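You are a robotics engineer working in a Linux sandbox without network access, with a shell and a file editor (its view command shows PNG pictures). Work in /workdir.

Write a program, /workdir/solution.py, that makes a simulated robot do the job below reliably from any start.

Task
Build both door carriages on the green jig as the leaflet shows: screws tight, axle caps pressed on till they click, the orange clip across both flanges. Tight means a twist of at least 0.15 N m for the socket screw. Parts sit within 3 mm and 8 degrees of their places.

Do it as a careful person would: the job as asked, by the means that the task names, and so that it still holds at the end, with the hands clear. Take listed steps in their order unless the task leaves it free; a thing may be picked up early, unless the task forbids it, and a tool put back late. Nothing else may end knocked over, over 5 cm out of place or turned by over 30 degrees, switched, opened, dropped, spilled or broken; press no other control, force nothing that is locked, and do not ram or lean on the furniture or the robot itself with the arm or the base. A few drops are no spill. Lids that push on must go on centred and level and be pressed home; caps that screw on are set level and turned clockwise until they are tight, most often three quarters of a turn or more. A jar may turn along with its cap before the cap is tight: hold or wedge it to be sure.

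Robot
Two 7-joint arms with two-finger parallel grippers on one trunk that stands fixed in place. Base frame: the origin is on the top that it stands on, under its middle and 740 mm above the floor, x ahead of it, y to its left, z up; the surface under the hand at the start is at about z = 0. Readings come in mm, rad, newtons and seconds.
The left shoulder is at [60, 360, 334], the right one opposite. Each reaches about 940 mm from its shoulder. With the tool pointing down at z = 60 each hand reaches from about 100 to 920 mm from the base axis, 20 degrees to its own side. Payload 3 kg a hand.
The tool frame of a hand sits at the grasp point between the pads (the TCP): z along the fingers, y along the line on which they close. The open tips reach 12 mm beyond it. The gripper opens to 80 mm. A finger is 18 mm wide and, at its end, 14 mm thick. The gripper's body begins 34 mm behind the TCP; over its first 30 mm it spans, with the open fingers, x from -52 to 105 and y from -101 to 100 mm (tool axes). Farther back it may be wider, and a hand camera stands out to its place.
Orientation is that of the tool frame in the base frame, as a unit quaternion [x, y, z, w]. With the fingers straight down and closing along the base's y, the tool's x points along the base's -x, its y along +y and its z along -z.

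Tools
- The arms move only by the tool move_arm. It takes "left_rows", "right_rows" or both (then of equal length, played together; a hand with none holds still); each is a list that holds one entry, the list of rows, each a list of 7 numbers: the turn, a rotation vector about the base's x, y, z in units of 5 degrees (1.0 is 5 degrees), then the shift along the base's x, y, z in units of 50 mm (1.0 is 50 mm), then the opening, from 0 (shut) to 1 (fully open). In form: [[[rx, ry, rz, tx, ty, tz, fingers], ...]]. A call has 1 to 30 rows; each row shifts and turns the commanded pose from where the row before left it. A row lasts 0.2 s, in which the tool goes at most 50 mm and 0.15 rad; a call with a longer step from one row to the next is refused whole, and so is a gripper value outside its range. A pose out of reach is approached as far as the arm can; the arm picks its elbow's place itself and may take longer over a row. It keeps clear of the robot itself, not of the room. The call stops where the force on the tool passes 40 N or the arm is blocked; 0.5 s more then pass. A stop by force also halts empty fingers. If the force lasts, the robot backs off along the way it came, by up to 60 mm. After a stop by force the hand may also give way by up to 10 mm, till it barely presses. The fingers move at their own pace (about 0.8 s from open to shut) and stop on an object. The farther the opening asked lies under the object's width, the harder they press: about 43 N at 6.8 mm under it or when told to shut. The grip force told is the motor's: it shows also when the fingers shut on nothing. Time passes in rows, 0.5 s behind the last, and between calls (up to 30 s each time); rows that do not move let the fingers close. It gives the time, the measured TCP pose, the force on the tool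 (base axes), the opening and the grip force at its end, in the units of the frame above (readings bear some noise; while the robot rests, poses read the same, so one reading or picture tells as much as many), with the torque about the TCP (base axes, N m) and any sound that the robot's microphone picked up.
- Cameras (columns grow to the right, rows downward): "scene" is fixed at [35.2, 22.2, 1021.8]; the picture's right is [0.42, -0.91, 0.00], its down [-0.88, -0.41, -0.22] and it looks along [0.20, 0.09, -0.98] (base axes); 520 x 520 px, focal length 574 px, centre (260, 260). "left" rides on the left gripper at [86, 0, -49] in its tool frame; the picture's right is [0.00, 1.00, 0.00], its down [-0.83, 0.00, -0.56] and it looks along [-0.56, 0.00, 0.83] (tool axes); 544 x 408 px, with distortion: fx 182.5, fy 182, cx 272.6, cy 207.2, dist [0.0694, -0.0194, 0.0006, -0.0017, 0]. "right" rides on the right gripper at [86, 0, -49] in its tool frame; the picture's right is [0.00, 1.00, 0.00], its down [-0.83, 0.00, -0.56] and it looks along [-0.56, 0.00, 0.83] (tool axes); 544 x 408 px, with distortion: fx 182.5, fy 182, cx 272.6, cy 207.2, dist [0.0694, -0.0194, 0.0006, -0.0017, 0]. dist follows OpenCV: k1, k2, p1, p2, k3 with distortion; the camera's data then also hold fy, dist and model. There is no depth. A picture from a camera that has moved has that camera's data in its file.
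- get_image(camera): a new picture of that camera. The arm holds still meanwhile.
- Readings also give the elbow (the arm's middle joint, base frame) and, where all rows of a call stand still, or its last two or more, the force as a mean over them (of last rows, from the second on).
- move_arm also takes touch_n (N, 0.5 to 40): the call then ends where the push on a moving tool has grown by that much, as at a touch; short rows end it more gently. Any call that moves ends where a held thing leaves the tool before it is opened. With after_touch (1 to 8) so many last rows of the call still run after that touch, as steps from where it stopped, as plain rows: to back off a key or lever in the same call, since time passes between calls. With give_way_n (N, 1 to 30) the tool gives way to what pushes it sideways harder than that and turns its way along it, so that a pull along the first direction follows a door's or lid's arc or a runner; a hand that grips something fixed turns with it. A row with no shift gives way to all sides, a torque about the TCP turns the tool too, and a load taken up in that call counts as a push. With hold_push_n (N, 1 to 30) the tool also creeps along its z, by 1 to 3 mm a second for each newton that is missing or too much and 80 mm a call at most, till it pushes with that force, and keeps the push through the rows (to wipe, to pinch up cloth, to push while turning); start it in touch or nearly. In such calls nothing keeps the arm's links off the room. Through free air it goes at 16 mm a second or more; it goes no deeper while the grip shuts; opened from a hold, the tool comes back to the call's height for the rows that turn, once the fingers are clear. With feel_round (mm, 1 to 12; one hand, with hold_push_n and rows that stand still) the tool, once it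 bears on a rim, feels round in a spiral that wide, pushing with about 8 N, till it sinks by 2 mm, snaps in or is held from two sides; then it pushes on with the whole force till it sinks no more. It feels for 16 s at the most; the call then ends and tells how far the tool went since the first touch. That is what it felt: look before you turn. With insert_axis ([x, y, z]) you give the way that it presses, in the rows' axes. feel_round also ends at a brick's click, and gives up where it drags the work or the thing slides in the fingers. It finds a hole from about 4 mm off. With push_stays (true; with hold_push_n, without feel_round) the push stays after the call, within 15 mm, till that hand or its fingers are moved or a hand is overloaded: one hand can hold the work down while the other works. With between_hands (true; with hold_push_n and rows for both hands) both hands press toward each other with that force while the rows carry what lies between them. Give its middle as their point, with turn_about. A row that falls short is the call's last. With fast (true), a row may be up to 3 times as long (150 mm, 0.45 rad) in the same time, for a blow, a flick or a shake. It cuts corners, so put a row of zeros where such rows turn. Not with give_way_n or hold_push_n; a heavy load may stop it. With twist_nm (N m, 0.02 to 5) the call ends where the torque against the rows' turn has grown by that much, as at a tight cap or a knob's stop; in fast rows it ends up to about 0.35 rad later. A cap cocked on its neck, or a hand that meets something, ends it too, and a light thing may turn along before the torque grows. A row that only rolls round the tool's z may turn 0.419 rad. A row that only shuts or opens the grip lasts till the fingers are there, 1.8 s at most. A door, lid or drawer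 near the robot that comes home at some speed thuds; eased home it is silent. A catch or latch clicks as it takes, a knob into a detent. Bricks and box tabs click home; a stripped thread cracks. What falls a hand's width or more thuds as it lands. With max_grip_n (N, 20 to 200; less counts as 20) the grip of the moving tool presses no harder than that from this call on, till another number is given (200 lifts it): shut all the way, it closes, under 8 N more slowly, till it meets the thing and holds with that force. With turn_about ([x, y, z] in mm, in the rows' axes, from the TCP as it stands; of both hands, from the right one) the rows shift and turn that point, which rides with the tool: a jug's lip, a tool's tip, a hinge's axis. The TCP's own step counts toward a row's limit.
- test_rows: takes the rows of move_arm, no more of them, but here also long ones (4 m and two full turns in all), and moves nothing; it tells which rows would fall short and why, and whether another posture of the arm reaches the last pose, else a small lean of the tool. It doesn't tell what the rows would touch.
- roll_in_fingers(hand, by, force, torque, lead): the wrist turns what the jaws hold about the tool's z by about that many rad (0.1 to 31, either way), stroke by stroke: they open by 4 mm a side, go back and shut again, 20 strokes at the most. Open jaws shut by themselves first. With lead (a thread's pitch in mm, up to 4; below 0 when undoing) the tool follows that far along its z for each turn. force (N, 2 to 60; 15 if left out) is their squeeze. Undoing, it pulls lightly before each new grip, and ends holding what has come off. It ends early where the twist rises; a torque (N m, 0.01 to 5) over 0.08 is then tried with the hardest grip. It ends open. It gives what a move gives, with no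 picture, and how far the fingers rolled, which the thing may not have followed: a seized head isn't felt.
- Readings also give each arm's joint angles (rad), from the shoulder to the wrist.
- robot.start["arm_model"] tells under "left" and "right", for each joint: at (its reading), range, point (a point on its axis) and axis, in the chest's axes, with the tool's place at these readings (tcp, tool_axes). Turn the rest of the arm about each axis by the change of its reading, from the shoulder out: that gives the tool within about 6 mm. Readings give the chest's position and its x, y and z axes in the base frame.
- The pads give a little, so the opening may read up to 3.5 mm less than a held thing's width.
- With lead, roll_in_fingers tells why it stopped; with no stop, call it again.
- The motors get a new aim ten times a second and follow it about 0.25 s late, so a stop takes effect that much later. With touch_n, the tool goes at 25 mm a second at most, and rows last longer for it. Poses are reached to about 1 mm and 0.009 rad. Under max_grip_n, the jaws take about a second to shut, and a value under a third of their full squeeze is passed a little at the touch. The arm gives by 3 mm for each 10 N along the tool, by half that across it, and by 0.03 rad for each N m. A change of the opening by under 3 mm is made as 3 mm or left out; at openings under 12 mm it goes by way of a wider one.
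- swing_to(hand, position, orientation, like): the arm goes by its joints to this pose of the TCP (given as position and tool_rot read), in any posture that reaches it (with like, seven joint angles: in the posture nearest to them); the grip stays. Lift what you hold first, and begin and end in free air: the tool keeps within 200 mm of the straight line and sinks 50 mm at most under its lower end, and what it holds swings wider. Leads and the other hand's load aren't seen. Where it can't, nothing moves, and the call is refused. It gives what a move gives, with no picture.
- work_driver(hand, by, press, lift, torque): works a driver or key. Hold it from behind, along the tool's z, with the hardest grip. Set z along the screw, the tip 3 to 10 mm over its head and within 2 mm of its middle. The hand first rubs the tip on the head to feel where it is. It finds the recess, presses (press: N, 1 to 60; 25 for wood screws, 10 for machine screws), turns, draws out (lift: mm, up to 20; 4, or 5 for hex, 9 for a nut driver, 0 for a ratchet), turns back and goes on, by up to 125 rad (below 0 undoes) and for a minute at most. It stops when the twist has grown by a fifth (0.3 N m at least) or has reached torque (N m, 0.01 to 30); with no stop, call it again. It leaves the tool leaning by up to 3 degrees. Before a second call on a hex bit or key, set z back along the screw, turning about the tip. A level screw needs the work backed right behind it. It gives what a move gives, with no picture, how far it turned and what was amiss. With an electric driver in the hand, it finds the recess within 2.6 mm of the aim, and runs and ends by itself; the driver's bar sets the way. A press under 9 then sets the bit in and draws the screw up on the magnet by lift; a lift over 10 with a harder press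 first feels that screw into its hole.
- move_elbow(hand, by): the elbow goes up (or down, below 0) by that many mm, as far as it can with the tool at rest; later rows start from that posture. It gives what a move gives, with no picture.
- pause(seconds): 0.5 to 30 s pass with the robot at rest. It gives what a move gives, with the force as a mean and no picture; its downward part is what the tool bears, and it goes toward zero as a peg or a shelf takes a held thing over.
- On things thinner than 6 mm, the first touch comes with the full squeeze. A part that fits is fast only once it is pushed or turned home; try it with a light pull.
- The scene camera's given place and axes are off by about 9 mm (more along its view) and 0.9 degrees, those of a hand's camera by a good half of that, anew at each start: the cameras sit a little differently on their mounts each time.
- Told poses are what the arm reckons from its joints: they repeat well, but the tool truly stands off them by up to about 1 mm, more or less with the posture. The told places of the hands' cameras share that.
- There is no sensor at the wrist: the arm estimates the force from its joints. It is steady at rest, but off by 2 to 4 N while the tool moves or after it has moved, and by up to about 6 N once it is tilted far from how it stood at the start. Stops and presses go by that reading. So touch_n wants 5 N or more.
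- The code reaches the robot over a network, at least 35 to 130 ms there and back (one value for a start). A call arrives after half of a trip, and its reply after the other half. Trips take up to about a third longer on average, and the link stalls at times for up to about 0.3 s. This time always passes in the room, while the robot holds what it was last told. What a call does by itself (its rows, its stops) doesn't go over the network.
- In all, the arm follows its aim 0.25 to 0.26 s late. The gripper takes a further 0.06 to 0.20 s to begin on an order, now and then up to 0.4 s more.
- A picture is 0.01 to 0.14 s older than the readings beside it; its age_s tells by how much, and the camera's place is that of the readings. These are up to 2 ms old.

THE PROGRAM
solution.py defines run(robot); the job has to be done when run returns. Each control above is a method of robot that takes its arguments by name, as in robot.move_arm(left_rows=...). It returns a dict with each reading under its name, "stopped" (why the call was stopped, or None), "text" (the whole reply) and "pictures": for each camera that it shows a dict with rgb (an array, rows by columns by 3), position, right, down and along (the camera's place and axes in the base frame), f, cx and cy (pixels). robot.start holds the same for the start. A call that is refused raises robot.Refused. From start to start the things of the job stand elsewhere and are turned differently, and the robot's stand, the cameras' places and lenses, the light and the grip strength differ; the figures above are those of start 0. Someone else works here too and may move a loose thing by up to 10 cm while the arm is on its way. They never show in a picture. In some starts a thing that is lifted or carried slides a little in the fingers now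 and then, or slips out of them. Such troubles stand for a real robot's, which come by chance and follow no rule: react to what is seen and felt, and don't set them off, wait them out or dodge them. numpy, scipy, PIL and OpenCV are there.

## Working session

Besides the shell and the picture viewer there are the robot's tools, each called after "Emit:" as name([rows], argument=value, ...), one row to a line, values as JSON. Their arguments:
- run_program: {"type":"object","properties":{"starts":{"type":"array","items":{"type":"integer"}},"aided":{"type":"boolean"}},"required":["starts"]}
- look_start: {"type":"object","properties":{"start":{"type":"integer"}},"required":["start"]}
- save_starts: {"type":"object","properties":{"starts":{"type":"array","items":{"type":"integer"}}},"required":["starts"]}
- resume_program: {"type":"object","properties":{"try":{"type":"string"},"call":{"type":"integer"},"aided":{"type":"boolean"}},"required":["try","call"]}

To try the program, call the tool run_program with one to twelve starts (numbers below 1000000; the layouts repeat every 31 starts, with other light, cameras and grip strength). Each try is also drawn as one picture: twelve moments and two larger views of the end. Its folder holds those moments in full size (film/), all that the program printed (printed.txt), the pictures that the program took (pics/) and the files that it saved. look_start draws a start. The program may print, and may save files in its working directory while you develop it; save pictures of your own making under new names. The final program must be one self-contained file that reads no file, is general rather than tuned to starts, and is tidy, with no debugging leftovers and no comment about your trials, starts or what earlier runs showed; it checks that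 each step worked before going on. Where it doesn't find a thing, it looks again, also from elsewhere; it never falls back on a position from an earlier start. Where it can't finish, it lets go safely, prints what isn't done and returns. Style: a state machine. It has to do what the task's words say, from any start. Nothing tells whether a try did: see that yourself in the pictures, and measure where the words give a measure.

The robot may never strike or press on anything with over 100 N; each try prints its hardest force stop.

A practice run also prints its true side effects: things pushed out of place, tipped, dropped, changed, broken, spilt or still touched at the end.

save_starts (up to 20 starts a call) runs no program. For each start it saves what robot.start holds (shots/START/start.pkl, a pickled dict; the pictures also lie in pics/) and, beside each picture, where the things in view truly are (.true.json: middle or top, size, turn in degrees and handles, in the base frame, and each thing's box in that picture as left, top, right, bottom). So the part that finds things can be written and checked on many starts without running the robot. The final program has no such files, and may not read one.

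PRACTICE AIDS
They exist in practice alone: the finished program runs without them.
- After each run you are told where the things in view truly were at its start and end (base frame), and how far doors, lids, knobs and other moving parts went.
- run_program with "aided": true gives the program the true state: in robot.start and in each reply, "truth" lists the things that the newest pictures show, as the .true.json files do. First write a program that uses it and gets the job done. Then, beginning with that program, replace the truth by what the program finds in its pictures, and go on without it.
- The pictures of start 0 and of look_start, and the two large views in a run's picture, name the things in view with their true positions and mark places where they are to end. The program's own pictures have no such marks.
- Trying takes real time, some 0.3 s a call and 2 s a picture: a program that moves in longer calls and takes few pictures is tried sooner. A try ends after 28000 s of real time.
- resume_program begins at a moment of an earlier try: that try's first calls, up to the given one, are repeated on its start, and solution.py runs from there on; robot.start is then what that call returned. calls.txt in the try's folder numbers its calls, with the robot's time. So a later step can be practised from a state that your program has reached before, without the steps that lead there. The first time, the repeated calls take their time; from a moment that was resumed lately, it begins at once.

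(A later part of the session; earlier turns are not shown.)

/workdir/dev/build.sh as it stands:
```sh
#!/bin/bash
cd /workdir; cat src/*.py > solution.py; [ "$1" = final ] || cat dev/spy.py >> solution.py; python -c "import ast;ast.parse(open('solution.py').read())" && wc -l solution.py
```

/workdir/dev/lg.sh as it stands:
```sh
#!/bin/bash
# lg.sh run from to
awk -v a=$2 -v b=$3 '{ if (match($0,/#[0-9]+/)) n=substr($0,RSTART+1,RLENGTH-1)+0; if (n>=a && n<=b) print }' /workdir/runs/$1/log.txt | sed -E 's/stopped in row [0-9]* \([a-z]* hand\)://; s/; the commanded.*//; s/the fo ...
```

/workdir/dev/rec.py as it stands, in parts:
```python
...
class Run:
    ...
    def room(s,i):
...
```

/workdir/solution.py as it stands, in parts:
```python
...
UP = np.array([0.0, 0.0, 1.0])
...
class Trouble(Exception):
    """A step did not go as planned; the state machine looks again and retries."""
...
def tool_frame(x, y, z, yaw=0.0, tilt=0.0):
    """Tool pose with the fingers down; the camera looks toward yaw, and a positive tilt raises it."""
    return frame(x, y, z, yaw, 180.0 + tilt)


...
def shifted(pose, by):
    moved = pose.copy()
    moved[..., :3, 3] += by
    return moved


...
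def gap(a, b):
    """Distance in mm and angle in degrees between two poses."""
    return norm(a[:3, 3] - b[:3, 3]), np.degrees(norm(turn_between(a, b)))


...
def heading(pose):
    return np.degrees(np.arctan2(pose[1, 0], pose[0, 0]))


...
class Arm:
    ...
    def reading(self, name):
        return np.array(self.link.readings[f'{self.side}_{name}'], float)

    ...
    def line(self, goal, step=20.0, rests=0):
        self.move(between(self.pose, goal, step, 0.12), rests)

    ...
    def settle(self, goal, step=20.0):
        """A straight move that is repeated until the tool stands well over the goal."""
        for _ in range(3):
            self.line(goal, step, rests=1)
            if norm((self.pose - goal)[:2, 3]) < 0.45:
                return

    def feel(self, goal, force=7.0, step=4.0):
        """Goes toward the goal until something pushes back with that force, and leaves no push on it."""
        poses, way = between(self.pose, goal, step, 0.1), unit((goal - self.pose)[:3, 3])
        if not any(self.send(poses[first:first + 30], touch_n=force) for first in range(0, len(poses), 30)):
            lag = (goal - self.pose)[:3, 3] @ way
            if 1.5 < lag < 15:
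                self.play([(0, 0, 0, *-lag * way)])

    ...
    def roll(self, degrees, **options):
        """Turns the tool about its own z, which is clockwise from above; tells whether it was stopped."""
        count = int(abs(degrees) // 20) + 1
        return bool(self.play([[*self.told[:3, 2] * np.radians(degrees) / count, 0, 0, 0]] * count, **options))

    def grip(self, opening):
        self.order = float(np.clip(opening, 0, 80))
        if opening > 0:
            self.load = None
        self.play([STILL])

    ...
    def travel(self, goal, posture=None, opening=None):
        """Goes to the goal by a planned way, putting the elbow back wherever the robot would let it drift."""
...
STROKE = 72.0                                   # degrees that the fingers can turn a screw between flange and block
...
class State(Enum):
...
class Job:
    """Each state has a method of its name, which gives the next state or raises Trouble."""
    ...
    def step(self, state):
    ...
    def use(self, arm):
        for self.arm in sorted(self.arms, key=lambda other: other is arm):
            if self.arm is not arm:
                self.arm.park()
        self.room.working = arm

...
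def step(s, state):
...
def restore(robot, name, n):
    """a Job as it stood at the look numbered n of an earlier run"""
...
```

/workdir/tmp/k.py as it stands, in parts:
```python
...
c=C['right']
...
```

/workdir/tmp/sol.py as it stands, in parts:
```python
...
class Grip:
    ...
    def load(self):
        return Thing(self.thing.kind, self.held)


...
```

View /workdir/start0/pics/000_scene.png

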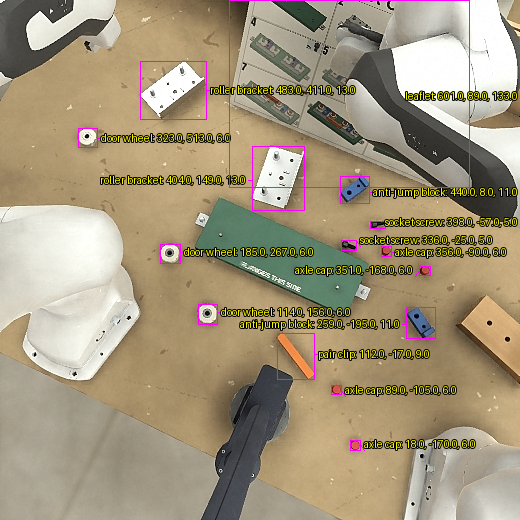

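```bash
cd /workdir; cat dev/rec.py; python - <<'E'
import pickle,numpy as np
d=pickle.load(open('runs/033_start1/rec.pkl','rb'))
seen=set()
for r in d['rec']:
    for t in r['truth']:
        if t['name'] not in seen:
            seen.add(t['name']); print({k:v for k,v in t.items() if k!='box'})
for k,P in d['fixtures']: print(k,np.round(P[:3],2).tolist())
E
dev/lg.sh 033_start1 395 420; ls tmp/*.png | head -50; grep -il leaflet tmp/*.py | head
```

```text
import sys; sys.path.insert(0,'/workdir/dev')
from data import *
S=load(); np.set_printoptions(suppress=True,linewidth=200,precision=1)
from sol import *
KINDS={k.name:k for k in (BRACKET,BLOCK,SCREW,WHEEL,CAP,CLIP,JIG,TABS,KEY,HOLDER,LEAFLET,STAND,WALL)}
NAMES = {'bracket': 'roller bracket', 'block': 'anti-jump block', 'wheel': 'door wheel', 'clip': 'pair clip', 'cap': 'axle cap', 'screw': 'socket screw'}
class Run:
    def __init__(s,name):
        s.d=pickle.load(open(glob.glob(f'/workdir/runs/{name}*/rec.pkl')[0] if '_' not in name else f'/workdir/runs/{name}/rec.pkl','rb')); s.rec=s.d['rec']; s.cams={}
        for side,c in s.d['cams'].items(): s.cams[side]=Camera(); s.cams[side].__dict__.update(c)
        for side,c in s.cams.items():
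            if c.told_mount is None:
                sh=c.shift; c.__init__(); c.calibrate([s.view(i) for i,r in enumerate(s.rec) if r['side']==side and r['state']=='SURVEY']); c.shift=sh
    def view(s,i):
        r=s.rec[i]; return View(s.cams[r['side']],dict(r['pic'],rgb=cv2.imdecode(r['png'],1)),r['told'],r['opening'],r['others'])
    def held(s,i,v):
        n,P=s.rec[i]['load']; return Thing(KINDS[n],v.tool@P)
    def fitted(s,i):
        return [Thing(KINDS[n.split()[0] if ' on ' in n or ' in ' in n else n.split()[-1]],P) for n,P in s.rec[i]['fitted']]
    def true(s,i,th):
        c=[t for t in s.rec[i]['truth'] if t['name']==NAMES[th.kind.name]]
        return min(c,key=lambda t:norm(np.array(t['centre'])-th.middle)) if c else None
    def room(s,i):
        class R: start=dict(s.d['start'])
        link=Link(R); room=Room(); arms=[Arm(link,room,x) for x in ('right','left')]; r=s.rec[i]
        room.fixtures=[Thing(KINDS[n],P) for n,P in s.d['fixtures']]; room.jig=Thing(JIG,r['jig']); room.loose=[Thing(KINDS[k[0]],*k[1:]) for k in r['loose']]; room.fitted=s.fitted(i)
        for a,q in zip(arms,r['joints']):
            a.camera=s.cams[a.side]; put(a,q)
            if a.side==r['side']:
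                room.working=a; a.load=r['load'] and Thing(KINDS[r['load'][0]],r['load'][1]); link.readings[a.side+'_opening']=r['opening']
        return room,arms
def put(a,q):
    P=a.chain.forward(q[None])[0][0]; L=a.link.readings; L[a.side+'_joint angles']=q; L[a.side+'_position']=P[:3,3]; L[a.side+'_tool_rot']=Rotation.from_matrix(P[:3,:3]).as_quat()
def crop(v,centre,things=(),half=45,size=360,text='',blockers=()):
    c=np.round(v.project(np.array(centre,float))); z=size/(2*half)
    im=cv2.warpAffine(v.rgb,np.c_[np.eye(2)*z,size/2-c*z],(size,size),flags=cv2.INTER_CUBIC)
    for t,col in zip(things,[(255,0,255),(0,255,255),(255,255,0),(0,255,0)]*9):
        p,_=visible_edges(v,t,[b for b in list(things)+list(blockers) if b is not t and norm(b.middle-t.middle)>5])
        for q in (v.project(carry(t.pose,p))-c)*z+size/2: cv2.circle(im,tuple(np.round(q*8).astype(int)),10,col,-1,cv2.LINE_AA,3)
    cv2.putText(im,text,(4,14),0,0.45,(255,255,0),1); return im
{'name': 'roller bracket', 'centre': [132.0, 63.0, 13.0], 'size': [112.0, 67.0, 26.0], 'yaw': -21.0, 'tilt': 0, 'foot_top_z': [0.0, 26.0]}
{'name': 'anti-jump block', 'centre': [220.0, -495.0, 11.0], 'size': [22.0, 51.0, 22.0], 'yaw': -79.0, 'tilt': 0, 'foot_top_z': [0.0, 22.0]}
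{'name': 'door wheel', 'centre': [258.0, 81.0, 6.0], 'size': [34.0, 34.0, 12.0], 'yaw': -119.0, 'tilt': 0, 'foot_top_z': [0.0, 12.0]}
{'name': 'pair clip', 'centre': [140.0, -171.0, 9.0], 'size': [90.0, 14.0, 18.0], 'yaw': 23.0, 'tilt': 0, 'foot_top_z': [0.0, 18.0]}
{'name': 'socket screw', 'centre': [145.0, -163.0, 22.0], 'size': [13.0, 13.0, 26.0], 'yaw': 146.0, 'tilt': 65, 'foot_top_z': [10.0, 34.0]}
{'name': 'axle cap', 'centre': [447.0, -272.0, 6.0], 'size': [16.0, 16.0, 12.0], 'yaw': 112.0, 'tilt': 0, 'foot_top_z': [0.0, 12.0]}
{'name': 'hex key', 'centre': [324.0, -535.0, 54.0], 'size': [22.0, 72.0, 97.0], 'yaw': -89.0, 'tilt': 0, 'foot_top_z': [5.0, 102.0]}
{'name': 'screw holder', 'centre': [324.0, -485.0, 16.0], 'size': [150.0, 70.0, 32.0], 'yaw': -89.0, 'tilt': 0, 'foot_top_z': [0.0, 32.0]}
{'name': 'leaflet', 'centre': [638.0, -69.0, 133.0], 'size': [420.0, 193.0, 265.0], 'yaw': -93.0, 'tilt': 0, 'foot_top_z': [0.0, 265.0]}
leaflet [[0.89, 0.05, 0.45, 543.72], [-0.04, 1.0, -0.02, -65.45], [-0.45, 0.0, 0.89, 0.0]]
leaflet stand [[1.0, 0.05, 0.0, 543.72], [-0.05, 1.0, -0.0, -65.45], [-0.0, 0.0, 1.0, 0.0]]
back wall [[1.0, 0.0, 0.0, 543.72], [0.0, 1.0, 0.0, 0.0], [-0.0, 0.0, 1.0, 0.0]]
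jig tabs [[-0.0, 1.0, 0.0, 315.56], [-1.0, -0.0, -0.0, -120.11], [-0.0, -0.0, 1.0, -0.0]]
key [[-0.02, -1.0, 0.0, 324.51], [1.0, -0.02, 0.0, -535.56], [-0.0, 0.0, 1.0, -0.0]]
key holder [[0.02, 1.0, -0.0, 324.66], [-1.0, 0.02, 0.0, -535.26], [0.0, 0.0, 1.0, -0.0]]
 #395 626.4 l n=2  at [424.8,-272,45.2] F[0.3,1,-1] op 11.8 
 #396 630.0 l n=15  at [429,-175.7,49.1] F[0.6,2.3,-1.6] op 11.8 
 #397 631.0 l n=2  at [428.4,-175.8,78.8] F[0.5,1.7,-1.9] op 11.8 
 #398 632.9 swing l n=0  at [418,-177.5,79.1] F[-0.9,2.2,-1.7] op 11.8 
 #399 634.0 l n=2  at [418.1,-176.3,48.8] F[-0.4,0.1,-0.9] op 11.8 
 #400 636.9 l n=11  at [317.6,-195.2,85] F[1.2,1.1,-2.2] op 11.8 
 #401 look l [82]
 refit screw ['STEADY'] moved [0,0,-0.1] turn [0,0,0] sup 0.43 out 0.48 shown 0.74 -> [309,-195.5,71.5] -179.8 TRUE d=[0,0.5,0.5] yaw=-14.0 tilt=0
 refit screw ['SLID'] moved [0,0,-0.3] turn [0,0,0] sup 0.45 out 0.49 shown 0.74 -> [309,-195.5,71.3] -179.8 TRUE d=[0,0.5,0.7] yaw=-14.0 tilt=0
 refit block ['SETTLED'] moved [1.3,0.3,0] turn [0,0,0.4] sup 0.47 out 0.90 shown 1.00 -> [324.2,-195.4,33] -89.5 TRUE d=[-1.2,0.4,0] yaw=-90.0 tilt=0
 #402 638.3 l n=3  at [319.4,-195.1,65.9] F[2.1,0.3,-0.7] op 11.8 
== FIT screw in the block on the right bracket #402
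 #403 look l [83]
 refit screw ['STEADY'] moved [0,0.1,-0.2] turn [0,0,0] sup 0.57 out 0.65 shown 0.74 -> [310.9,-195.7,52] -179.8 TRUE d=[0.1,0.7,1] yaw=-14.0 tilt=0
 refit screw ['SLID'] moved [0,0.1,-0.4] turn [0,0,0] sup 0.62 out 0.65 shown 0.74 -> [310.9,-195.7,51.8] -179.8 TRUE d=[0.1,0.7,1.2] yaw=-14.0 tilt=0
 refit block ['SETTLED'] moved [1.7,0.2,0] turn [0,0,0] sup 0.43 out 0.84 shown 1.00 -> [325.9,-195.2,33] -89.5 TRUE d=[-2.9,0.2,0] yaw=-90.0 tilt=0
 #404 639.5 l n=2  at [321.1,-195.3,66.8] F[1.6,0.9,-1.7] op 11.8 
 #405 641.1 l n=9 {'touch_n': 7} at [321.5,-195.8,61.9] F[2.6,0.5,-0.7] op 11.8 [" TOUCH
 #406 647.0 l n=3 {'hold_push_n': 8,'feel_round': 4} at [317.6,-193.7,51.1] F[1.4,1.6,0.9] op 11.5 ['the left tool went since the first touch: [-3.8,2,-10.7]',' it sank and bears again,or is held from
 #407 647.8 l n=1 {'touch_n': 7} at [317.5,-193.7,51] F[0.8,2.1,2.6] op 11.5 
 #408 648.8 l n=1  at [318,-194.1,50.9] F[1.3,1.9,4.8] op 19.3 
 #409 650.6 l n=6  at [330.6,-193.8,87.7] F[1.5,0.6,-1.9] op 19.6 
== CHECK screw in the block on the right bracket #409
 #410 look l [84]
 refit screw ['SETTLED'] moved [-0.4,0.2,0] turn [0,0,0] sup 0.48 out 0.40 shown 1.00 -> [312,-195.2,35] -89.5 TRUE d=[-2,0.2,0] yaw=-20.0 tilt=0
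== CHOOSE screw in the block on the right bracket #410
== TIGHTEN screw in the block on the right bracket #410
 #411 653.6 l n=11  at [311.7,-194.4,87.3] F[0.2,0.8,-0.4] op 19.6 
 #412 look l [85]
 refit screw ['SETTLED'] moved [-0.7,0.2,0] turn [0,0,0] sup 0.69 out 0.33 shown 1.00 -> [311.3,-195,35] -89.5 TRUE d=[-1.3,0,0] yaw=-20.0 tilt=0
 #413 655.8 l n=7  at [310.6,-195,66.7] F[-0.8,1.5,-0.7] op 19.6 
 #414 657.2 l n=4 {'touch_n': 9} at [310.4,-194.2,52.8] F[0,0.6,-1] op 19.6 
 #415 658.4 l n=1  at [310.4,-194.2,52.8] F[0.5,0.4,-1] op 12.3 
 #416 660.2 l n=4 {'twist_nm': 0.23} at [309.8,-195.1,52.7] F[0.3,-2.6,-1.6] op 12.3 
 #417 661.7 l n=1  at [309.9,-195.1,52.6] F[-0.5,1.8,-1.5] op 19.3 
 #418 663.3 l n=4  at [310.4,-194.5,53.5] F[-1,1.7,-1.3] op 19.3 
 #419 664.5 l n=1  at [310.7,-194.2,53.2] F[-1,1.9,-1.4] op 11.8 
 #420 666.1 l n=4 {'twist_nm': 0.23} at [310.5,-194.7,53.1] F[-1.5,1.3,0] op 11.8 [' TWIST
tmp/a.png
tmp/b.png
tmp/m0.png
tmp/m1.png
tmp/m2.png
tmp/k.py
tmp/leaf.py
tmp/p.py
tmp/sol.py
tmp/solution_survey.py
tmp/t2.py
```

```bash
cd /workdir; cat > tmp/x7.py <<'E'


def _run(robot):
    j = restore(robot, '033_start1', 410); arm = j.arms[1]; j.arm = j.room.working = arm
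    def yaw(side):
        o = robot.get_image(camera=side); c = [t for t in o['truth'] if t['name'] == 'socket screw' and t['centre'][1] < -150]
        return c and (c[0]['yaw'], c[0]['centre'])
    def wind(j, start):
        arm.settle(shifted(start, 14 * UP)); arm.feel(start, 9)
        for k in range(16):
            a = STROKE if k < 15 else 55
            arm.grip(0); arm.roll(a); arm.grip(19); arm.roll(-a)
            if gap(arm.pose, start)[0] > 1: arm.line(start)
        print('yaw', yaw('left'))
        arm.line(shifted(arm.pose, 45 * UP))
        raise Trouble('x')
    Job.wind = wind
    j.step(State.TIGHTEN)
    r = j.arms[0]; j.use(r)
    r.travel(tool_frame(324.3, -535.3, 150, 1), opening=50)
    r.settle(tool_frame(324.3, -535.3, 91, 1)); r.grip(0)
    r.line(tool_frame(324.3, -535.3, 175, 1)); r.line(tool_frame(310, -195, 175, 1))
    r.settle(tool_frame(310, -195, 136, 1))
    o = robot.get_image(camera='right'); print([(t['name'], t['centre'], t['yaw'], t['tilt']) for t in o['truth'] if t['name'] in ('hex key', 'socket screw')])
    def wd(**k):
        o = robot.work_driver(hand='right', press=10, **k); j.link.readings = o
        print(k, [l[:300] for l in o['text'].split('\n') if not l.startswith(('left', 'right', 'chest', 'clock'))], o['right_position'], o['right_wrist_torque'], yaw('right'))
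    wd(by=0.15, lift=5, torque=0.15)
    wd(by=1.5, lift=5, torque=0.15)
E
dev/build.sh; cat tmp/x7.py >> solution.py
```

```text
2431 solution.py
```

Emit:
resume_program(try="033_start1", call=410, aided=true)

```text
start 1: the program ran to its end; ended at 764 s after 83 calls; force stops 0; side effects: roll key is still touched; picture: runs/038_start1/film.png
truly, at the start (base frame, mm): roller bracket middle [132.0, 63.0, 13.0], turned -21.0 degrees; anti-jump block middle [220.0, -495.0, 11.0], turned -79.0 degrees; door wheel middle [258.0, 81.0, 6.0], turned -119.0 degrees; door wheel middle [372.0, 73.0, 6.0], turned -142.0 degrees; roller bracket middle [444.0, -85.0, 13.0], turned -129.0 degrees; anti-jump block middle [270.0, -358.0, 11.0], turned -4.0 degrees; door wheel middle [494.0, 172.0, 6.0], turned 83.0 degrees; door wheel middle [463.0, 430.0, 6.0], turned 15.0 degrees; pair clip middle [140.0, -171.0, 9.0], turned 23.0 degrees; socket screw middle [145.0, -163.0, 22.0], turned 146.0 degrees; axle cap middle [447.0, -272.0, 6.0], turned 112.0 degrees; axle cap middle [221.0, -289.0, 6.0], turned -40.0 degrees; socket screw middle [491.0, -210.0, 6.0], turned -14.0 degrees; axle cap middle [416.0, -208.0, 6.0], turned 98.0 degrees; axle cap middle [550.0, -401.0, 6.0], turned 174.0 degrees; leaflet middle [638.0, -69.0, 133.0], turned -93.0 degrees
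truly, at the end (base frame, mm): roller bracket middle [316.0, -195.0, 31.0], turned -90.0 degrees; anti-jump block middle [323.0, -195.0, 33.0], turned -89.0 degrees; door wheel middle [258.0, 81.0, 6.0], turned -119.0 degrees; door wheel middle [372.0, 73.0, 6.0], turned -142.0 degrees; roller bracket middle [316.0, -45.0, 31.0], turned -91.0 degrees; anti-jump block middle [323.0, -46.0, 33.0], turned -91.0 degrees; door wheel middle [494.0, 172.0, 6.0], turned 83.0 degrees; door wheel middle [463.0, 430.0, 6.0], turned 15.0 degrees; pair clip middle [140.0, -171.0, 9.0], turned 23.0 degrees; socket screw middle [310.0, -195.0, 31.0], turned 12.0 degrees; axle cap middle [447.0, -272.0, 6.0], turned 112.0 degrees; axle cap middle [221.0, -289.0, 6.0], turned -40.0 degrees; socket screw middle [310.0, -45.0, 31.0], turned 140.0 degrees; axle cap middle [416.0, -208.0, 6.0], turned 98.0 degrees; hex key middle [319.0, -409.0, 136.0], turned -89.0 degrees; screw holder middle [324.0, -485.0, 16.0], turned -89.0 degrees
yaw (12.0, [310.0, -195.0, 31.0])
Traceback (most recent call last):
  File "solution.py", line 2404, in run
    try: _run(robot)
         ~~~~^^^^^^^
  File "solution.py", line 2453, in _run
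    r.line(tool_frame(324.3, -535.3, 175, 1)); r.line(tool_frame(310, -195, 175, 1))
                                               ~~~~~~^^^^^^^^^^^^^^^^^^^^^^^^^^^^^^^
  File "solution.py", line 1265, in line
    self.move(between(self.pose, goal, step, 0.12), rests)
    ~~~~~~~~~^^^^^^^^^^^^^^^^^^^^^^^^^^^^^^^^^^^^^^^^^^^^^
  File "solution.py", line 1262, in move
    raise Blocked(stopped or f'the {self.side} arm fell short')
<run_path>.Blocked: the right arm fell short

clock 764 real 201 cpu 1 calls 492 stage 0 search 0 inspect 0 shove 0 approach 0
#484 TIGHTEN screw: x
```

```bash
cd /workdir; dev/lg.sh 038_start1 478 500; tail -3 runs/038_start1/calls.txt | cut -c1-300; cat src/50_chain.py
```

```text
 #478 737.1 l n=1  at [309.9,-194.7,52.1] F[-0.3,0.6,-2.2] op 19.3 T[-0.29,02,03] g0.1 
 #479 738.1 l n=1  at [309.9,-194.3,51.9] F[-0.8,2,-2] op 10.4 T[-0.32,04,0.04] g39.9 
 #480 740.1 l n=3  at [309.8,-194.6,51.8] F[-0.8,2.8,-1.7] op 10.4 T[-0.44,-0.24,0.08] g40.4 
 #481 741.9 l n=1  at [309.9,-195.1,52.1] F[-1.1,2.3,-1.3] op 18.5 T[-0.26,-0.12,0] g0.0 
 #482 743.1 l n=3  at [309.7,-195,52.2] F[-1.8,1.8,-0.2] op 18.5 T[-0.28,-0.14,0.13] g0.0 
 #483 743.9 l n=1  at [310.4,-194.3,52.2] F[-1.2,1.5,0.3] op 18.5 T[-0.25,-0.21,0.09] g0.1 
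 #484 745.3 l n=3  at [310.4,-193.6,97.8] F[-0.8,1.1,-2.4] op 18.5 T[-0.29,09,04] g0.1 
 !! TROUBLE x
 #485 751.6 l n=28  at [362.7,608.7,266.5] F[1.1,0.5,-2] op 18.5 T[-0.17,0,0.12] g0.0 
 #486 753.6 swing l n=0  at [338.9,622.2,267.1] F[0.8,1.4,-1.1] op 18.5 T[-0.18,0.08,0.23] g0.1 
 #487 755.2 l n=5  at [244.5,655.5,270.7] F[1.4,1.5,-0.7] op 18.5 T[-0.27,0.02,03] g0.0 
 #488 757.9 r n=10  at [324,-535,149.4] F[0.1,-1.6,0.2] op 49.6 T[0.38,0.17,0.16] g0.1 
 #489 759.3 r n=4  at [324.2,-535.2,91.3] F[-1.5,0.4,-1.5] op 49.6 T[0.01,-0.11,0.02] g0.0 
 #490 760.5 r n=1  at [324.2,-535.2,91.3] F[-1.4,0.2,-1.2] op 21.6 T[0,-0.12,0.02] g39.5 
 #491 762.1 r n=5  at [324.8,-534,175.4] F[-0.4,-0.9,-2.1] op 21.6 T[0.13,02,0.17] g40.0 
 #492 764.3 r n=17  at [319.1,-408.8,173.9] F[-1.1,-0.8,-2.4] op 21.6 T[0.03,03,02] g40.1 
Traceback (most recent call last):
 File "solution.py",line 2404,in run
 try: _run(robot)
 ~~~~^^^^^^^
 File "solution.py",line 2453,in _run
 r.line(tool_frame(324.3,-535.3,175,1)); r.line(tool_frame(310,-195,175,1))
 ~~~~~~^^^^^^^^^^^^^^^^^^^^^^^^^^^^^^^
 File "solution.py",line 1265,in line
 self.move(between(self.pose,goal,step,0.12),rests)
 ~~~~~~~~~^^^^^^^^^^^^^^^^^^^^^^^^^^^^^^^^^^^^^^^^^^^^^
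 File "solution.py",line 1262,in move
 raise Blocked(stopped or f'the {self.side} arm fell short')
<run_path>.Blocked: the right arm fell short

491 760.5 s move_arm
492 762.1 s move_arm
493 764.3 s move_arm

# ------------------------------------------------------------------------------------------ kinematics

def ball_row(start, end, radius, count):
    return [(*point, radius) for point in np.linspace(start, end, count)]


def finger_points():
    """Outline of the finger on the +y side, for a shut gripper."""
    points = [(x, y, TIP) for x in np.linspace(-9, 9, 4) for y in np.linspace(0, 14.5, 4)]
    for z, inner, outer in ((8, 0, 15.5), (3, 0, 16.5), (-3, 0, 18), (-10, 5, 21), (-18, 10, 25), (-27, 10, 26)):
        middle = (inner + outer) / 2
        points += [(x, y, z) for x in (-9, 9) for y in (inner, middle, outer)] + [(0, outer, z)]
    return np.array(points, float)


TIP = 12.7                      # how far the finger tips reach beyond the TCP
FINGER = finger_points()
PALM = np.array(                # gripper body, camera and wrist flange as balls in the tool frame
    [ball for x in (-15, 15) for z in (-51, -78, -105) for ball in ball_row((x, -85, z), (x, 85, z), 17, 8)]
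    + ball_row((-36, -25, -56), (-36, 25, -56), 17, 3) + ball_row((-36, -25, -85), (-36, 25, -85), 17, 3)
    + ball_row((90, -8, -48), (90, 8, -48), 17, 2) + ball_row((72, 0, -70), (42, 0, -98), 14, 3)
    + ball_row((45, -45, -135), (45, 45, -135), 30, 3) + ball_row((0, 0, -140), (0, 0, -240), 50, 4))


class Chain:
    """Kinematics of one arm; all methods work on stacks of postures."""

    def __init__(self, model, chest, sign):
        self.sign = sign
        self.rest = np.array(model['at'])
        self.low, self.high = np.array(model['range']).T
        self.points = np.array(model['point']) + chest
        self.axes = unit(np.array(model['axis']))
        self.cross = np.cross(np.eye(3)[None], self.axes[:, None])
        self.tool = rigid(np.array(model['tcp']) + chest,
                          Rotation.from_matrix(np.array(model['tool_axes']).T).as_matrix())
        self.shoulder = self.points[0]

    def forward(self, joints):
        """Tool poses, and a point and the direction of each joint's axis."""
        angles = (joints - self.rest)[:, :, None, None]
        turns = np.eye(3) + np.sin(angles) * self.cross + (1 - np.cos(angles)) * (self.cross @ self.cross)
        pose = np.tile(np.eye(4), (len(joints), 1, 1))
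        rotation, shift = pose[:, :3, :3], pose[:, :3, 3]
        points, axes = np.empty((2, len(joints), 7, 3))
        for k in range(7):
            points[:, k] = rotation @ self.points[k] + shift
            axes[:, k] = rotation @ self.axes[k]
            rotation[:] = rotation @ turns[:, k]
            shift[:] = points[:, k] - rotation @ self.points[k]
        return pose @ self.tool, points, axes

    def step_toward(self, joints, goals, damping):
        """Least joint motion toward the goals, the projector onto the arm's free motion, and the error left."""
        pose, points, axes = self.forward(joints)
        error = np.hstack([(goals[:, :3, 3] - pose[:, :3, 3]) / 1000, turn_between(pose, goals)])
        columns = np.concatenate([np.cross(axes, pose[:, None, :3, 3] - points) / 1000, axes], axis=2)
        jacobian = columns.transpose(0, 2, 1)
        pseudo = columns @ np.linalg.inv(jacobian @ columns + damping * np.eye(6))
        return (pseudo @ error[..., None])[..., 0], np.eye(7) - pseudo @ jacobian, error

    def guess(self, goals):
        """A posture with the elbow up that is near the one for each goal."""
        wrist = goals[:, :3, 3] - 207 * goals[:, :3, 2] - self.shoulder
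        azimuth = np.arctan2(wrist[:, 1], wrist[:, 0])
        yaw = np.arctan2(-goals[:, 0, 1], goals[:, 1, 1])
        reach = np.clip((norm(wrist[:, :2]) - 300) / 500, 0, 1)
        middle = (self.low[6] + self.high[6]) / 2
        roll = (self.sign * (azimuth - yaw) - middle + np.pi) % (2 * np.pi) - np.pi + middle
        zero = np.zeros(len(goals))
        return np.stack([self.sign * azimuth, reach - 0.1, zero, 2.9 - 1.7 * reach, zero, 0.3 + 0.7 * reach, roll], 1)

    def solve(self, goals, seeds=None, swivel=0.0):
        """Postures with the elbow up that reach the goals, and whether they do so inside the joints' ranges."""
        joints = self.guess(goals) if seeds is None else np.array(seeds, float)
        spare = np.array([0.1, 0.1, 0.1, 0.03, 0.15, 0.12, 0.15])
        for round_ in range(14):
            step, free, error = self.step_toward(joints, goals, 1e-3 if round_ < 6 else 1e-5)
            if round_ < 10:
                step -= np.clip(free[:, :, 2] * (joints[:, 2] - swivel)[:, None] / (free[:, 2, 2:3] + 0.05), -0.3, 0.3)
            step /= np.maximum(1, np.abs(step).max(1) / 0.6)[:, None]
            joints = np.clip(joints + step, self.low - 0.4, self.high + [0.4, 0.4, 0.4, 0.1, 0.4, 0.4, 0.4])
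        inside = ((joints > self.low + spare) & (joints < self.high - spare)).all(1)
        return joints, inside & (norm(error[:, :3]) < 5e-4) & (norm(error[:, 3:]) < 5e-3)

    def track(self, joints, poses):
        """The postures that the robot takes when it follows the poses from the given posture."""
        joints, postures = joints[None], []
        for pose in poses:
            for share in (0.5, 1.0, 1.0):
                joints = joints + share * self.step_toward(joints, pose[None], 1e-6)[0]
            postures.append(joints[0])
        return np.array(postures)

    def limbs(self, joints):
        """Tool poses, and balls (x, y, z, radius) that cover shoulder, upper arm, forearm and wrist."""
        pose, points, axes = self.forward(joints)
        shoulder, upper, elbow, wrist = points[:, 0], points[:, 2], points[:, 3], points[:, 4]
        along, side = self.sign * axes[:, 4], self.sign * axes[:, 5]
        rows = ((shoulder - 62 * axes[:, 1], shoulder + 62 * axes[:, 1], 62, 3),
                (shoulder, upper, 60, 6),
                (elbow - 58 * axes[:, 3], elbow + 58 * axes[:, 3], 58, 3),
                (wrist - 384 * along, wrist - 220 * along, 58, 4),
                (wrist - 190 * along + 50 * side, wrist - 50 * along + 90 * side, 42, 4),
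                (wrist, wrist + 80 * side, 52, 3))
        balls = [np.c_[start + (end - start) * s, np.full(len(joints), radius)]
                 for start, end, radius, count in rows for s in np.linspace(0, 1, count)]
        return pose, np.stack(balls, 1)
```

```bash
cd /workdir; grep -n "" runs/038_start1/calls.txt | tail -5; cat > tmp/x7.py <<'E'


def _run(robot):
    j = restore(robot, '033_start1', 410)
    def yaw(side):
        o = robot.get_image(camera=side); c = [t for t in o['truth'] if t['name'] == 'socket screw' and t['centre'][1] < -150]
        return c and (c[0]['yaw'], c[0]['centre'])
    r = j.arms[0]; j.arm = j.room.working = r; r.order = 0.0
    r.line(shifted(r.pose, [60, 0, 30]))
    r.travel(tool_frame(310, -195, 200, 31))
    r.settle(tool_frame(310, -195, 136, 31))
    o = robot.get_image(camera='right'); print([(t['name'], t['centre'], t['yaw'], t['tilt']) for t in o['truth'] if t['name'] in ('hex key', 'socket screw')])
    def wd(**k):
        o = robot.work_driver(hand='right', press=10, **k); j.link.readings = o
        print(k, [l[:300] for l in o['text'].split('\n') if not l.startswith(('left', 'right', 'chest', 'clock'))], o['right_position'], o['right_wrist_torque'], yaw('right'))
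    wd(by=0.15, lift=5, torque=0.15)
    wd(by=1.5, lift=5, torque=0.15)
E
dev/build.sh; cat tmp/x7.py >> solution.py
```

```text
489:489 757.9 s move_arm
490:490 759.3 s move_arm
491:491 760.5 s move_arm
492:492 762.1 s move_arm
493:493 764.3 s move_arm
2431 solution.py
```

Emit:
resume_program(try="038_start1", call=492, aided=true)

```text
start 1: the program ran to its end; ended at 806 s after 9 calls; force stops 0; side effects: roll key is still touched; picture: runs/039_start1/film.png
truly, at the start (base frame, mm): roller bracket middle [132.0, 63.0, 13.0], turned -21.0 degrees; anti-jump block middle [220.0, -495.0, 11.0], turned -79.0 degrees; door wheel middle [258.0, 81.0, 6.0], turned -119.0 degrees; door wheel middle [372.0, 73.0, 6.0], turned -142.0 degrees; roller bracket middle [444.0, -85.0, 13.0], turned -129.0 degrees; anti-jump block middle [270.0, -358.0, 11.0], turned -4.0 degrees; door wheel middle [494.0, 172.0, 6.0], turned 83.0 degrees; door wheel middle [463.0, 430.0, 6.0], turned 15.0 degrees; pair clip middle [140.0, -171.0, 9.0], turned 23.0 degrees; socket screw middle [145.0, -163.0, 22.0], turned 146.0 degrees; axle cap middle [447.0, -272.0, 6.0], turned 112.0 degrees; axle cap middle [221.0, -289.0, 6.0], turned -40.0 degrees; socket screw middle [491.0, -210.0, 6.0], turned -14.0 degrees; axle cap middle [416.0, -208.0, 6.0], turned 98.0 degrees; axle cap middle [550.0, -401.0, 6.0], turned 174.0 degrees; leaflet middle [638.0, -69.0, 133.0], turned -93.0 degrees
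truly, at the end (base frame, mm): roller bracket middle [316.0, -195.0, 31.0], turned -90.0 degrees; anti-jump block middle [323.0, -195.0, 33.0], turned -89.0 degrees; door wheel middle [258.0, 81.0, 6.0], turned -119.0 degrees; door wheel middle [372.0, 73.0, 6.0], turned -142.0 degrees; roller bracket middle [316.0, -45.0, 31.0], turned -91.0 degrees; anti-jump block middle [323.0, -46.0, 33.0], turned -91.0 degrees; door wheel middle [494.0, 172.0, 6.0], turned 83.0 degrees; door wheel middle [463.0, 430.0, 6.0], turned 15.0 degrees; pair clip middle [140.0, -171.0, 9.0], turned 23.0 degrees; socket screw middle [310.0, -195.0, 31.0], turned -29.0 degrees; axle cap middle [447.0, -272.0, 6.0], turned 112.0 degrees; axle cap middle [221.0, -289.0, 6.0], turned -40.0 degrees; socket screw middle [310.0, -45.0, 31.0], turned 140.0 degrees; axle cap middle [416.0, -208.0, 6.0], turned 98.0 degrees; axle cap middle [550.0, -401.0, 6.0], turned 174.0 degrees; hex key middle [310.0, -195.0, 88.0], turned 90.0 degrees
[('socket screw', [310.0, -195.0, 31.0], 12.0, 0), ('socket screw', [310.0, -45.0, 31.0], 140.0, 0), ('hex key', [310.0, -194.0, 98.0], -59.0, 0)]
{'by': 0.15, 'lift': 5, 'torque': 0.15} ['turned: 0.122'] [310.4, -194.5, 127.3] [0.2, 0.22, 0.18] (-13.0, [310.0, -195.0, 31.0])
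{'by': 1.5, 'lift': 5, 'torque': 0.15} ['turned: 0.122', 'stopped: the twist has grown'] [310.5, -194.5, 125.3] [0.24, 0.0, 0.02] (-29.0, [310.0, -195.0, 31.0])
clock 806 real 97 cpu 1 calls 414 stage 0 search 0 inspect 0 shove 0 approach 0
```

```bash
cd /workdir; tail -3 runs/039_start1/calls.txt; cat > tmp/x7.py <<'E'


def _run(robot):
    j = restore(robot, '033_start1', 410)
    def yaw(side):
        o = robot.get_image(camera=side); c = [t for t in o['truth'] if t['name'] == 'socket screw' and t['centre'][1] < -150]
        return c and c[0]['yaw']
    r = j.arms[0]; j.arm = j.room.working = r; r.order = 0.0
    for k in range(26):
        r.roll(2.5 if k < 16 else 5)
        t = r.reading('wrist_torque')[2]
        print(k, round(heading(r.told), 1), yaw('right'), t, r.reading('wrist_force'), j.link.readings['text'].partition('heard:')[2][:40])
E
dev/build.sh; cat tmp/x7.py >> solution.py
```

```text
499 793.0 s get_image
500 806.1 s work_driver
501 806.2 s get_image
2431 solution.py
```

Emit:
resume_program(try="039_start1", call=500, aided=true)

```text
start 1: the program ran to its end; ended at 831 s after 52 calls; force stops 0; side effects: roll key is still touched; picture: runs/040_start1/film.png
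truly, at the start (base frame, mm): roller bracket middle [132.0, 63.0, 13.0], turned -21.0 degrees; anti-jump block middle [220.0, -495.0, 11.0], turned -79.0 degrees; door wheel middle [258.0, 81.0, 6.0], turned -119.0 degrees; door wheel middle [372.0, 73.0, 6.0], turned -142.0 degrees; roller bracket middle [444.0, -85.0, 13.0], turned -129.0 degrees; anti-jump block middle [270.0, -358.0, 11.0], turned -4.0 degrees; door wheel middle [494.0, 172.0, 6.0], turned 83.0 degrees; door wheel middle [463.0, 430.0, 6.0], turned 15.0 degrees; pair clip middle [140.0, -171.0, 9.0], turned 23.0 degrees; socket screw middle [145.0, -163.0, 22.0], turned 146.0 degrees; axle cap middle [447.0, -272.0, 6.0], turned 112.0 degrees; axle cap middle [221.0, -289.0, 6.0], turned -40.0 degrees; socket screw middle [491.0, -210.0, 6.0], turned -14.0 degrees; axle cap middle [416.0, -208.0, 6.0], turned 98.0 degrees; axle cap middle [550.0, -401.0, 6.0], turned 174.0 degrees; leaflet middle [638.0, -69.0, 133.0], turned -93.0 degrees
truly, at the end (base frame, mm): roller bracket middle [316.0, -195.0, 31.0], turned -91.0 degrees; anti-jump block middle [324.0, -195.0, 33.0], turned -90.0 degrees; door wheel middle [258.0, 81.0, 6.0], turned -119.0 degrees; door wheel middle [372.0, 73.0, 6.0], turned -142.0 degrees; roller bracket middle [316.0, -45.0, 31.0], turned -91.0 degrees; anti-jump block middle [323.0, -46.0, 33.0], turned -91.0 degrees; door wheel middle [494.0, 172.0, 6.0], turned 83.0 degrees; door wheel middle [463.0, 430.0, 6.0], turned 15.0 degrees; pair clip middle [140.0, -171.0, 9.0], turned 23.0 degrees; socket screw middle [310.0, -195.0, 31.0], turned -100.0 degrees; axle cap middle [447.0, -272.0, 6.0], turned 112.0 degrees; axle cap middle [221.0, -289.0, 6.0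], turned -40.0 degrees; socket screw middle [310.0, -45.0, 31.0], turned 140.0 degrees; axle cap middle [416.0, -208.0, 6.0], turned 98.0 degrees; axle cap middle [550.0, -401.0, 6.0], turned 174.0 degrees; hex key middle [310.0, -195.0, 88.0], turned 10.0 degrees
0 -2.2 -29.0 0.03 [-0.1 -2.   0.7] 
1 -4.6 -29.0 0.0 [ 0.5 -1.8  1.9] 
2 -7.2 -29.0 -0.01 [-0.2 -1.6  1.3] 
3 -9.4 -30.0 0.19 [-0.1 -2.4  1.8] 
4 -12.3 -33.0 0.3 [-0.3 -2.8  1.2] 
5 -14.6 -36.0 0.47 [-1.3 -3.5  0.4] 
6 -17.1 -38.0 0.51 [-2.  -3.3  0.1] 
7 -20.0 -41.0 0.47 [-3.3 -2.3 -0.5] 
8 -21.8 -42.0 0.61 [-2.9 -3.3 -0.9] 
9 -24.7 -45.0 0.67 [-2.9 -2.5 -0.4] 
10 -26.9 -47.0 0.43 [-1.9 -4.2 -0.9] 
11 -29.3 -50.0 0.55 [-1.4 -2.8 -0.8] 
12 -32.0 -52.0 0.53 [-0.9 -3.5 -0.9] 
13 -34.8 -55.0 0.67 [-1.9 -2.2 -1.2] 
14 -37.0 -57.0 0.71 [ 1.4 -2.4 -4.8] 
15 -39.5 -59.0 0.72 [ 0.4 -2.8 -1.6] 
16 -44.6 -64.0 0.7 [ 0.1 -1.  -2.6] 
17 -49.4 -69.0 0.88 [ 0.  -2.7 -1.3] 
18 -54.3 -74.0 0.92 [-1.9 -2.4 -1.1] 
19 -59.0 -78.0 1.13 [-0.5 -2.5 -1. ] 
20 -64.6 -84.0 0.94 [-1.5 -0.6 -1.7] 
21 -68.8 -87.0 1.29 [-2.5 -4.8 -0.4] 
22 -74.1 -91.0 1.36 [-3.  -1.7 -1.2] 
23 -78.9 -94.0 1.34 [-3.3 -2.5 -0.6] 
24 -83.5 -98.0 1.3 [-2.8 -3.7 -0.7] 
25 -88.5 -100.0 1.4 [-3.5 -3.2  0.9] 
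clock 830 real 93 cpu 1 calls 436 stage 0 search 0 inspect 0 shove 0 approach 0
```

```bash
cd /workdir; cat runs/034_start0/printed.txt | cut -c1-420 | head -30; echo; cat runs/035_start6/printed.txt | cut -c1-300 | head -20; grep -h " test " runs/033*/log.txt | cut -c1-330 | awk '{$1="";print}' | sed -E 's/[0-9.]+/N/g' | sort | uniq -c | sort -rn | head
```

```text
[-0.64  0.17 -0.2   2.97  0.5   0.89 -0.04] [2.86 1.73 2.86 3.04 2.86 3.12 2.08] [-2.86 -1.73 -2.86  0.1  -2.86 -0.58 -3.65]
239
l 16.1 yaw 75 tilt 50 [171.9, 412.5, 16.3] False [0.   2.95 0.76] -11.7 row 2 (row 2: BODY; short by 26.0 mm and 0.0 rad; another posture of the arm reaches the last pose)
l 16.3 yaw -30 tilt 50 [173.7, 408.0, 16.3] False [-0.    2.96  0.76] -11.3 row 1, 2 (row 1: BODY; short by 2.0 mm and 0.157 rad; no clear posture reaches the last pose from here; it does with the tool turned by [-0.14, 0.087, 0.192] rad)
l 16.9 yaw 60 tilt 53 [172.7, 412.3, 16.0] False [0.   2.9  0.82] -9.4 every row is in reach
l 16.9 yaw 75 tilt 53 [171.9, 412.6, 16.0] False [0.   2.92 0.81] -9.9 every row is in reach
l 16.9 yaw 45 tilt 53 [173.3, 411.8, 16.0] False [0.   2.88 0.83] -9.1 every row is in reach
l 17.0 yaw 30 tilt 53 [173.8, 411.2, 16.0] False [0.   2.87 0.84] -7.7 every row is in reach
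l 17.0 yaw 30 tilt 50 [173.7, 411.1, 16.3] False [0.   2.91 0.78] -13.1 every row is in reach
l 17.1 yaw 15 tilt 53 [174.1, 410.4, 16.0] False [-0.    2.87  0.84] -8.1 every row is in reach
l 17.1 yaw -0 tilt 53 [174.3, 409.6, 16.0] False [-0.    2.88  0.83] -9.3 every row is in reach
l 17.2 yaw -15 tilt 53 [174.1, 408.7, 16.0] False [-0.    2.9   0.82] -9.4 every row is in reach
l 17.3 yaw 60 tilt 50 [172.6, 412.2, 16.3] False [0.   2.93 0.77] -13.7 every row is in reach
l 17.3 yaw 15 tilt 50 [174.0, 410.3, 16.3] False [-0.    2.91  0.78] -13.4 every row is in reach
l 17.3 yaw -30 tilt 53 [173.8, 408.0, 16.0] False [-0.    2.93  0.81] -10.8 row 1, 2 (row 1: BODY; short by 2.0 mm and 0.122 rad; no clear posture reaches the last pose from here; it does with the tool turned by [-0.14, 0.07, 0.209] rad)
l 17.5 yaw -15 tilt 50 [174.0, 408.8, 16.3] False [-0.    2.94  0.77] -13.4 every row is in reach
l 17.6 yaw 45 tilt 50 [173.2, 411.7, 16.3] False [0.   2.92 0.78] -14.2 every row is in reach
l 17.8 yaw 60 tilt 56 [172.7, 412.4, 18.9] False [0.   2.87 0.88] -5.0 every row is in reach
l 17.8 yaw 75 tilt 56 [171.9, 412.8, 18.9] False [0.   2.89 0.87] -9.9 row 2 (row 2: BODY; short by 22.0 mm and 0.0 rad; another posture of the arm reaches the last pose)
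l 17.9 yaw 45 tilt 56 [173.4, 411.9, 18.9] False [0.   2.85 0.9 ] -4.0 every row is in reach
l 17.9 yaw 30 tilt 56 [173.9, 411.2, 18.9] False [0.   2.84 0.9 ] -2.3 every row is in reach
l 18.0 yaw 15 tilt 56 [174.3, 410.4, 18.9] False [-0.    2.84  0.9 ] -2.7 every row is in reach
l 18.1 yaw -0 tilt 56 [174.4, 409.6, 18.9] False [-0.    2.85  0.89] -4.3 every row is in reach
l 18.1 yaw 75 tilt 50 [171.9, 412.5, 16.3] False [-0.5   2.92  0.91] -11.7 row 2 (row 2: BODY; short by 26.0 mm and 0.0 rad; another posture of the arm reaches the last pose)
l 18.2 yaw -15 tilt 56 [174.3, 408.7, 18.9] False [-0.    2.87  0.88] -5.2 every row is in reach
l 18.3 yaw -30 tilt 56 [173.9, 407.9, 18.9] False [-0.    2.9   0.87] -10.7 row 1, 2 (row 1: BODY; short by 1.0 mm and 0.07 rad; no clear posture reaches the last pose from here; it does with the tool turned by [-0.122, 0.07, 0.209] rad)
l 18.3 yaw -30 tilt 50 [173.7, 408.0, 16.3] False [0.5  2.93 0.91] -11.3 row 1, 2 (row 1: BODY; short by 2.0 mm and 0.157 rad; no clear posture reaches the last pose from here; it does with the tool turned by [-0.14, 0.087, 0.192] rad)
l 18.4 yaw -30 tilt 50 [173.7, 408.0, 16.3] False [-0.5   2.99  0.66] -11.3 row 1, 2 (row 1: BODY; short by 2.0 mm and 0.157 rad; no clear posture reaches the last pose from here; it does with the tool turned by [-0.14, 0.087, 0.192] rad)
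l 18.5 yaw 75 tilt 50 [171.9, 412.5, 16.3] False [0.5  2.98 0.67] -11.7 row 2 (row 2: BODY; short by 26.0 mm and 0.0 rad; another posture of the arm reaches the last pose)
l 19.0 yaw 75 tilt 53 [171.9, 412.6, 16.0] False [-0.5   2.89  0.97] -9.9 every row is in reach

clock 179 real 345 cpu 30 calls 100 stage 0 search 0 inspect 0 shove 0 approach 0
      5  test every row is in reach
      1  test right hand would fall short: row N (row N: the arm would meet the robot's body; short by N mm and N rad; no clear posture reaches the last pose from here; it does with the tool turned by [-N, N, N] rad about the base axes)
      1  test left hand would fall short: row N (row N: the arm would meet the other arm; short by N mm and N rad; no clear posture reaches the last pose from here; it does with the tool turned by [-N, N, N] rad about the base axes)
```

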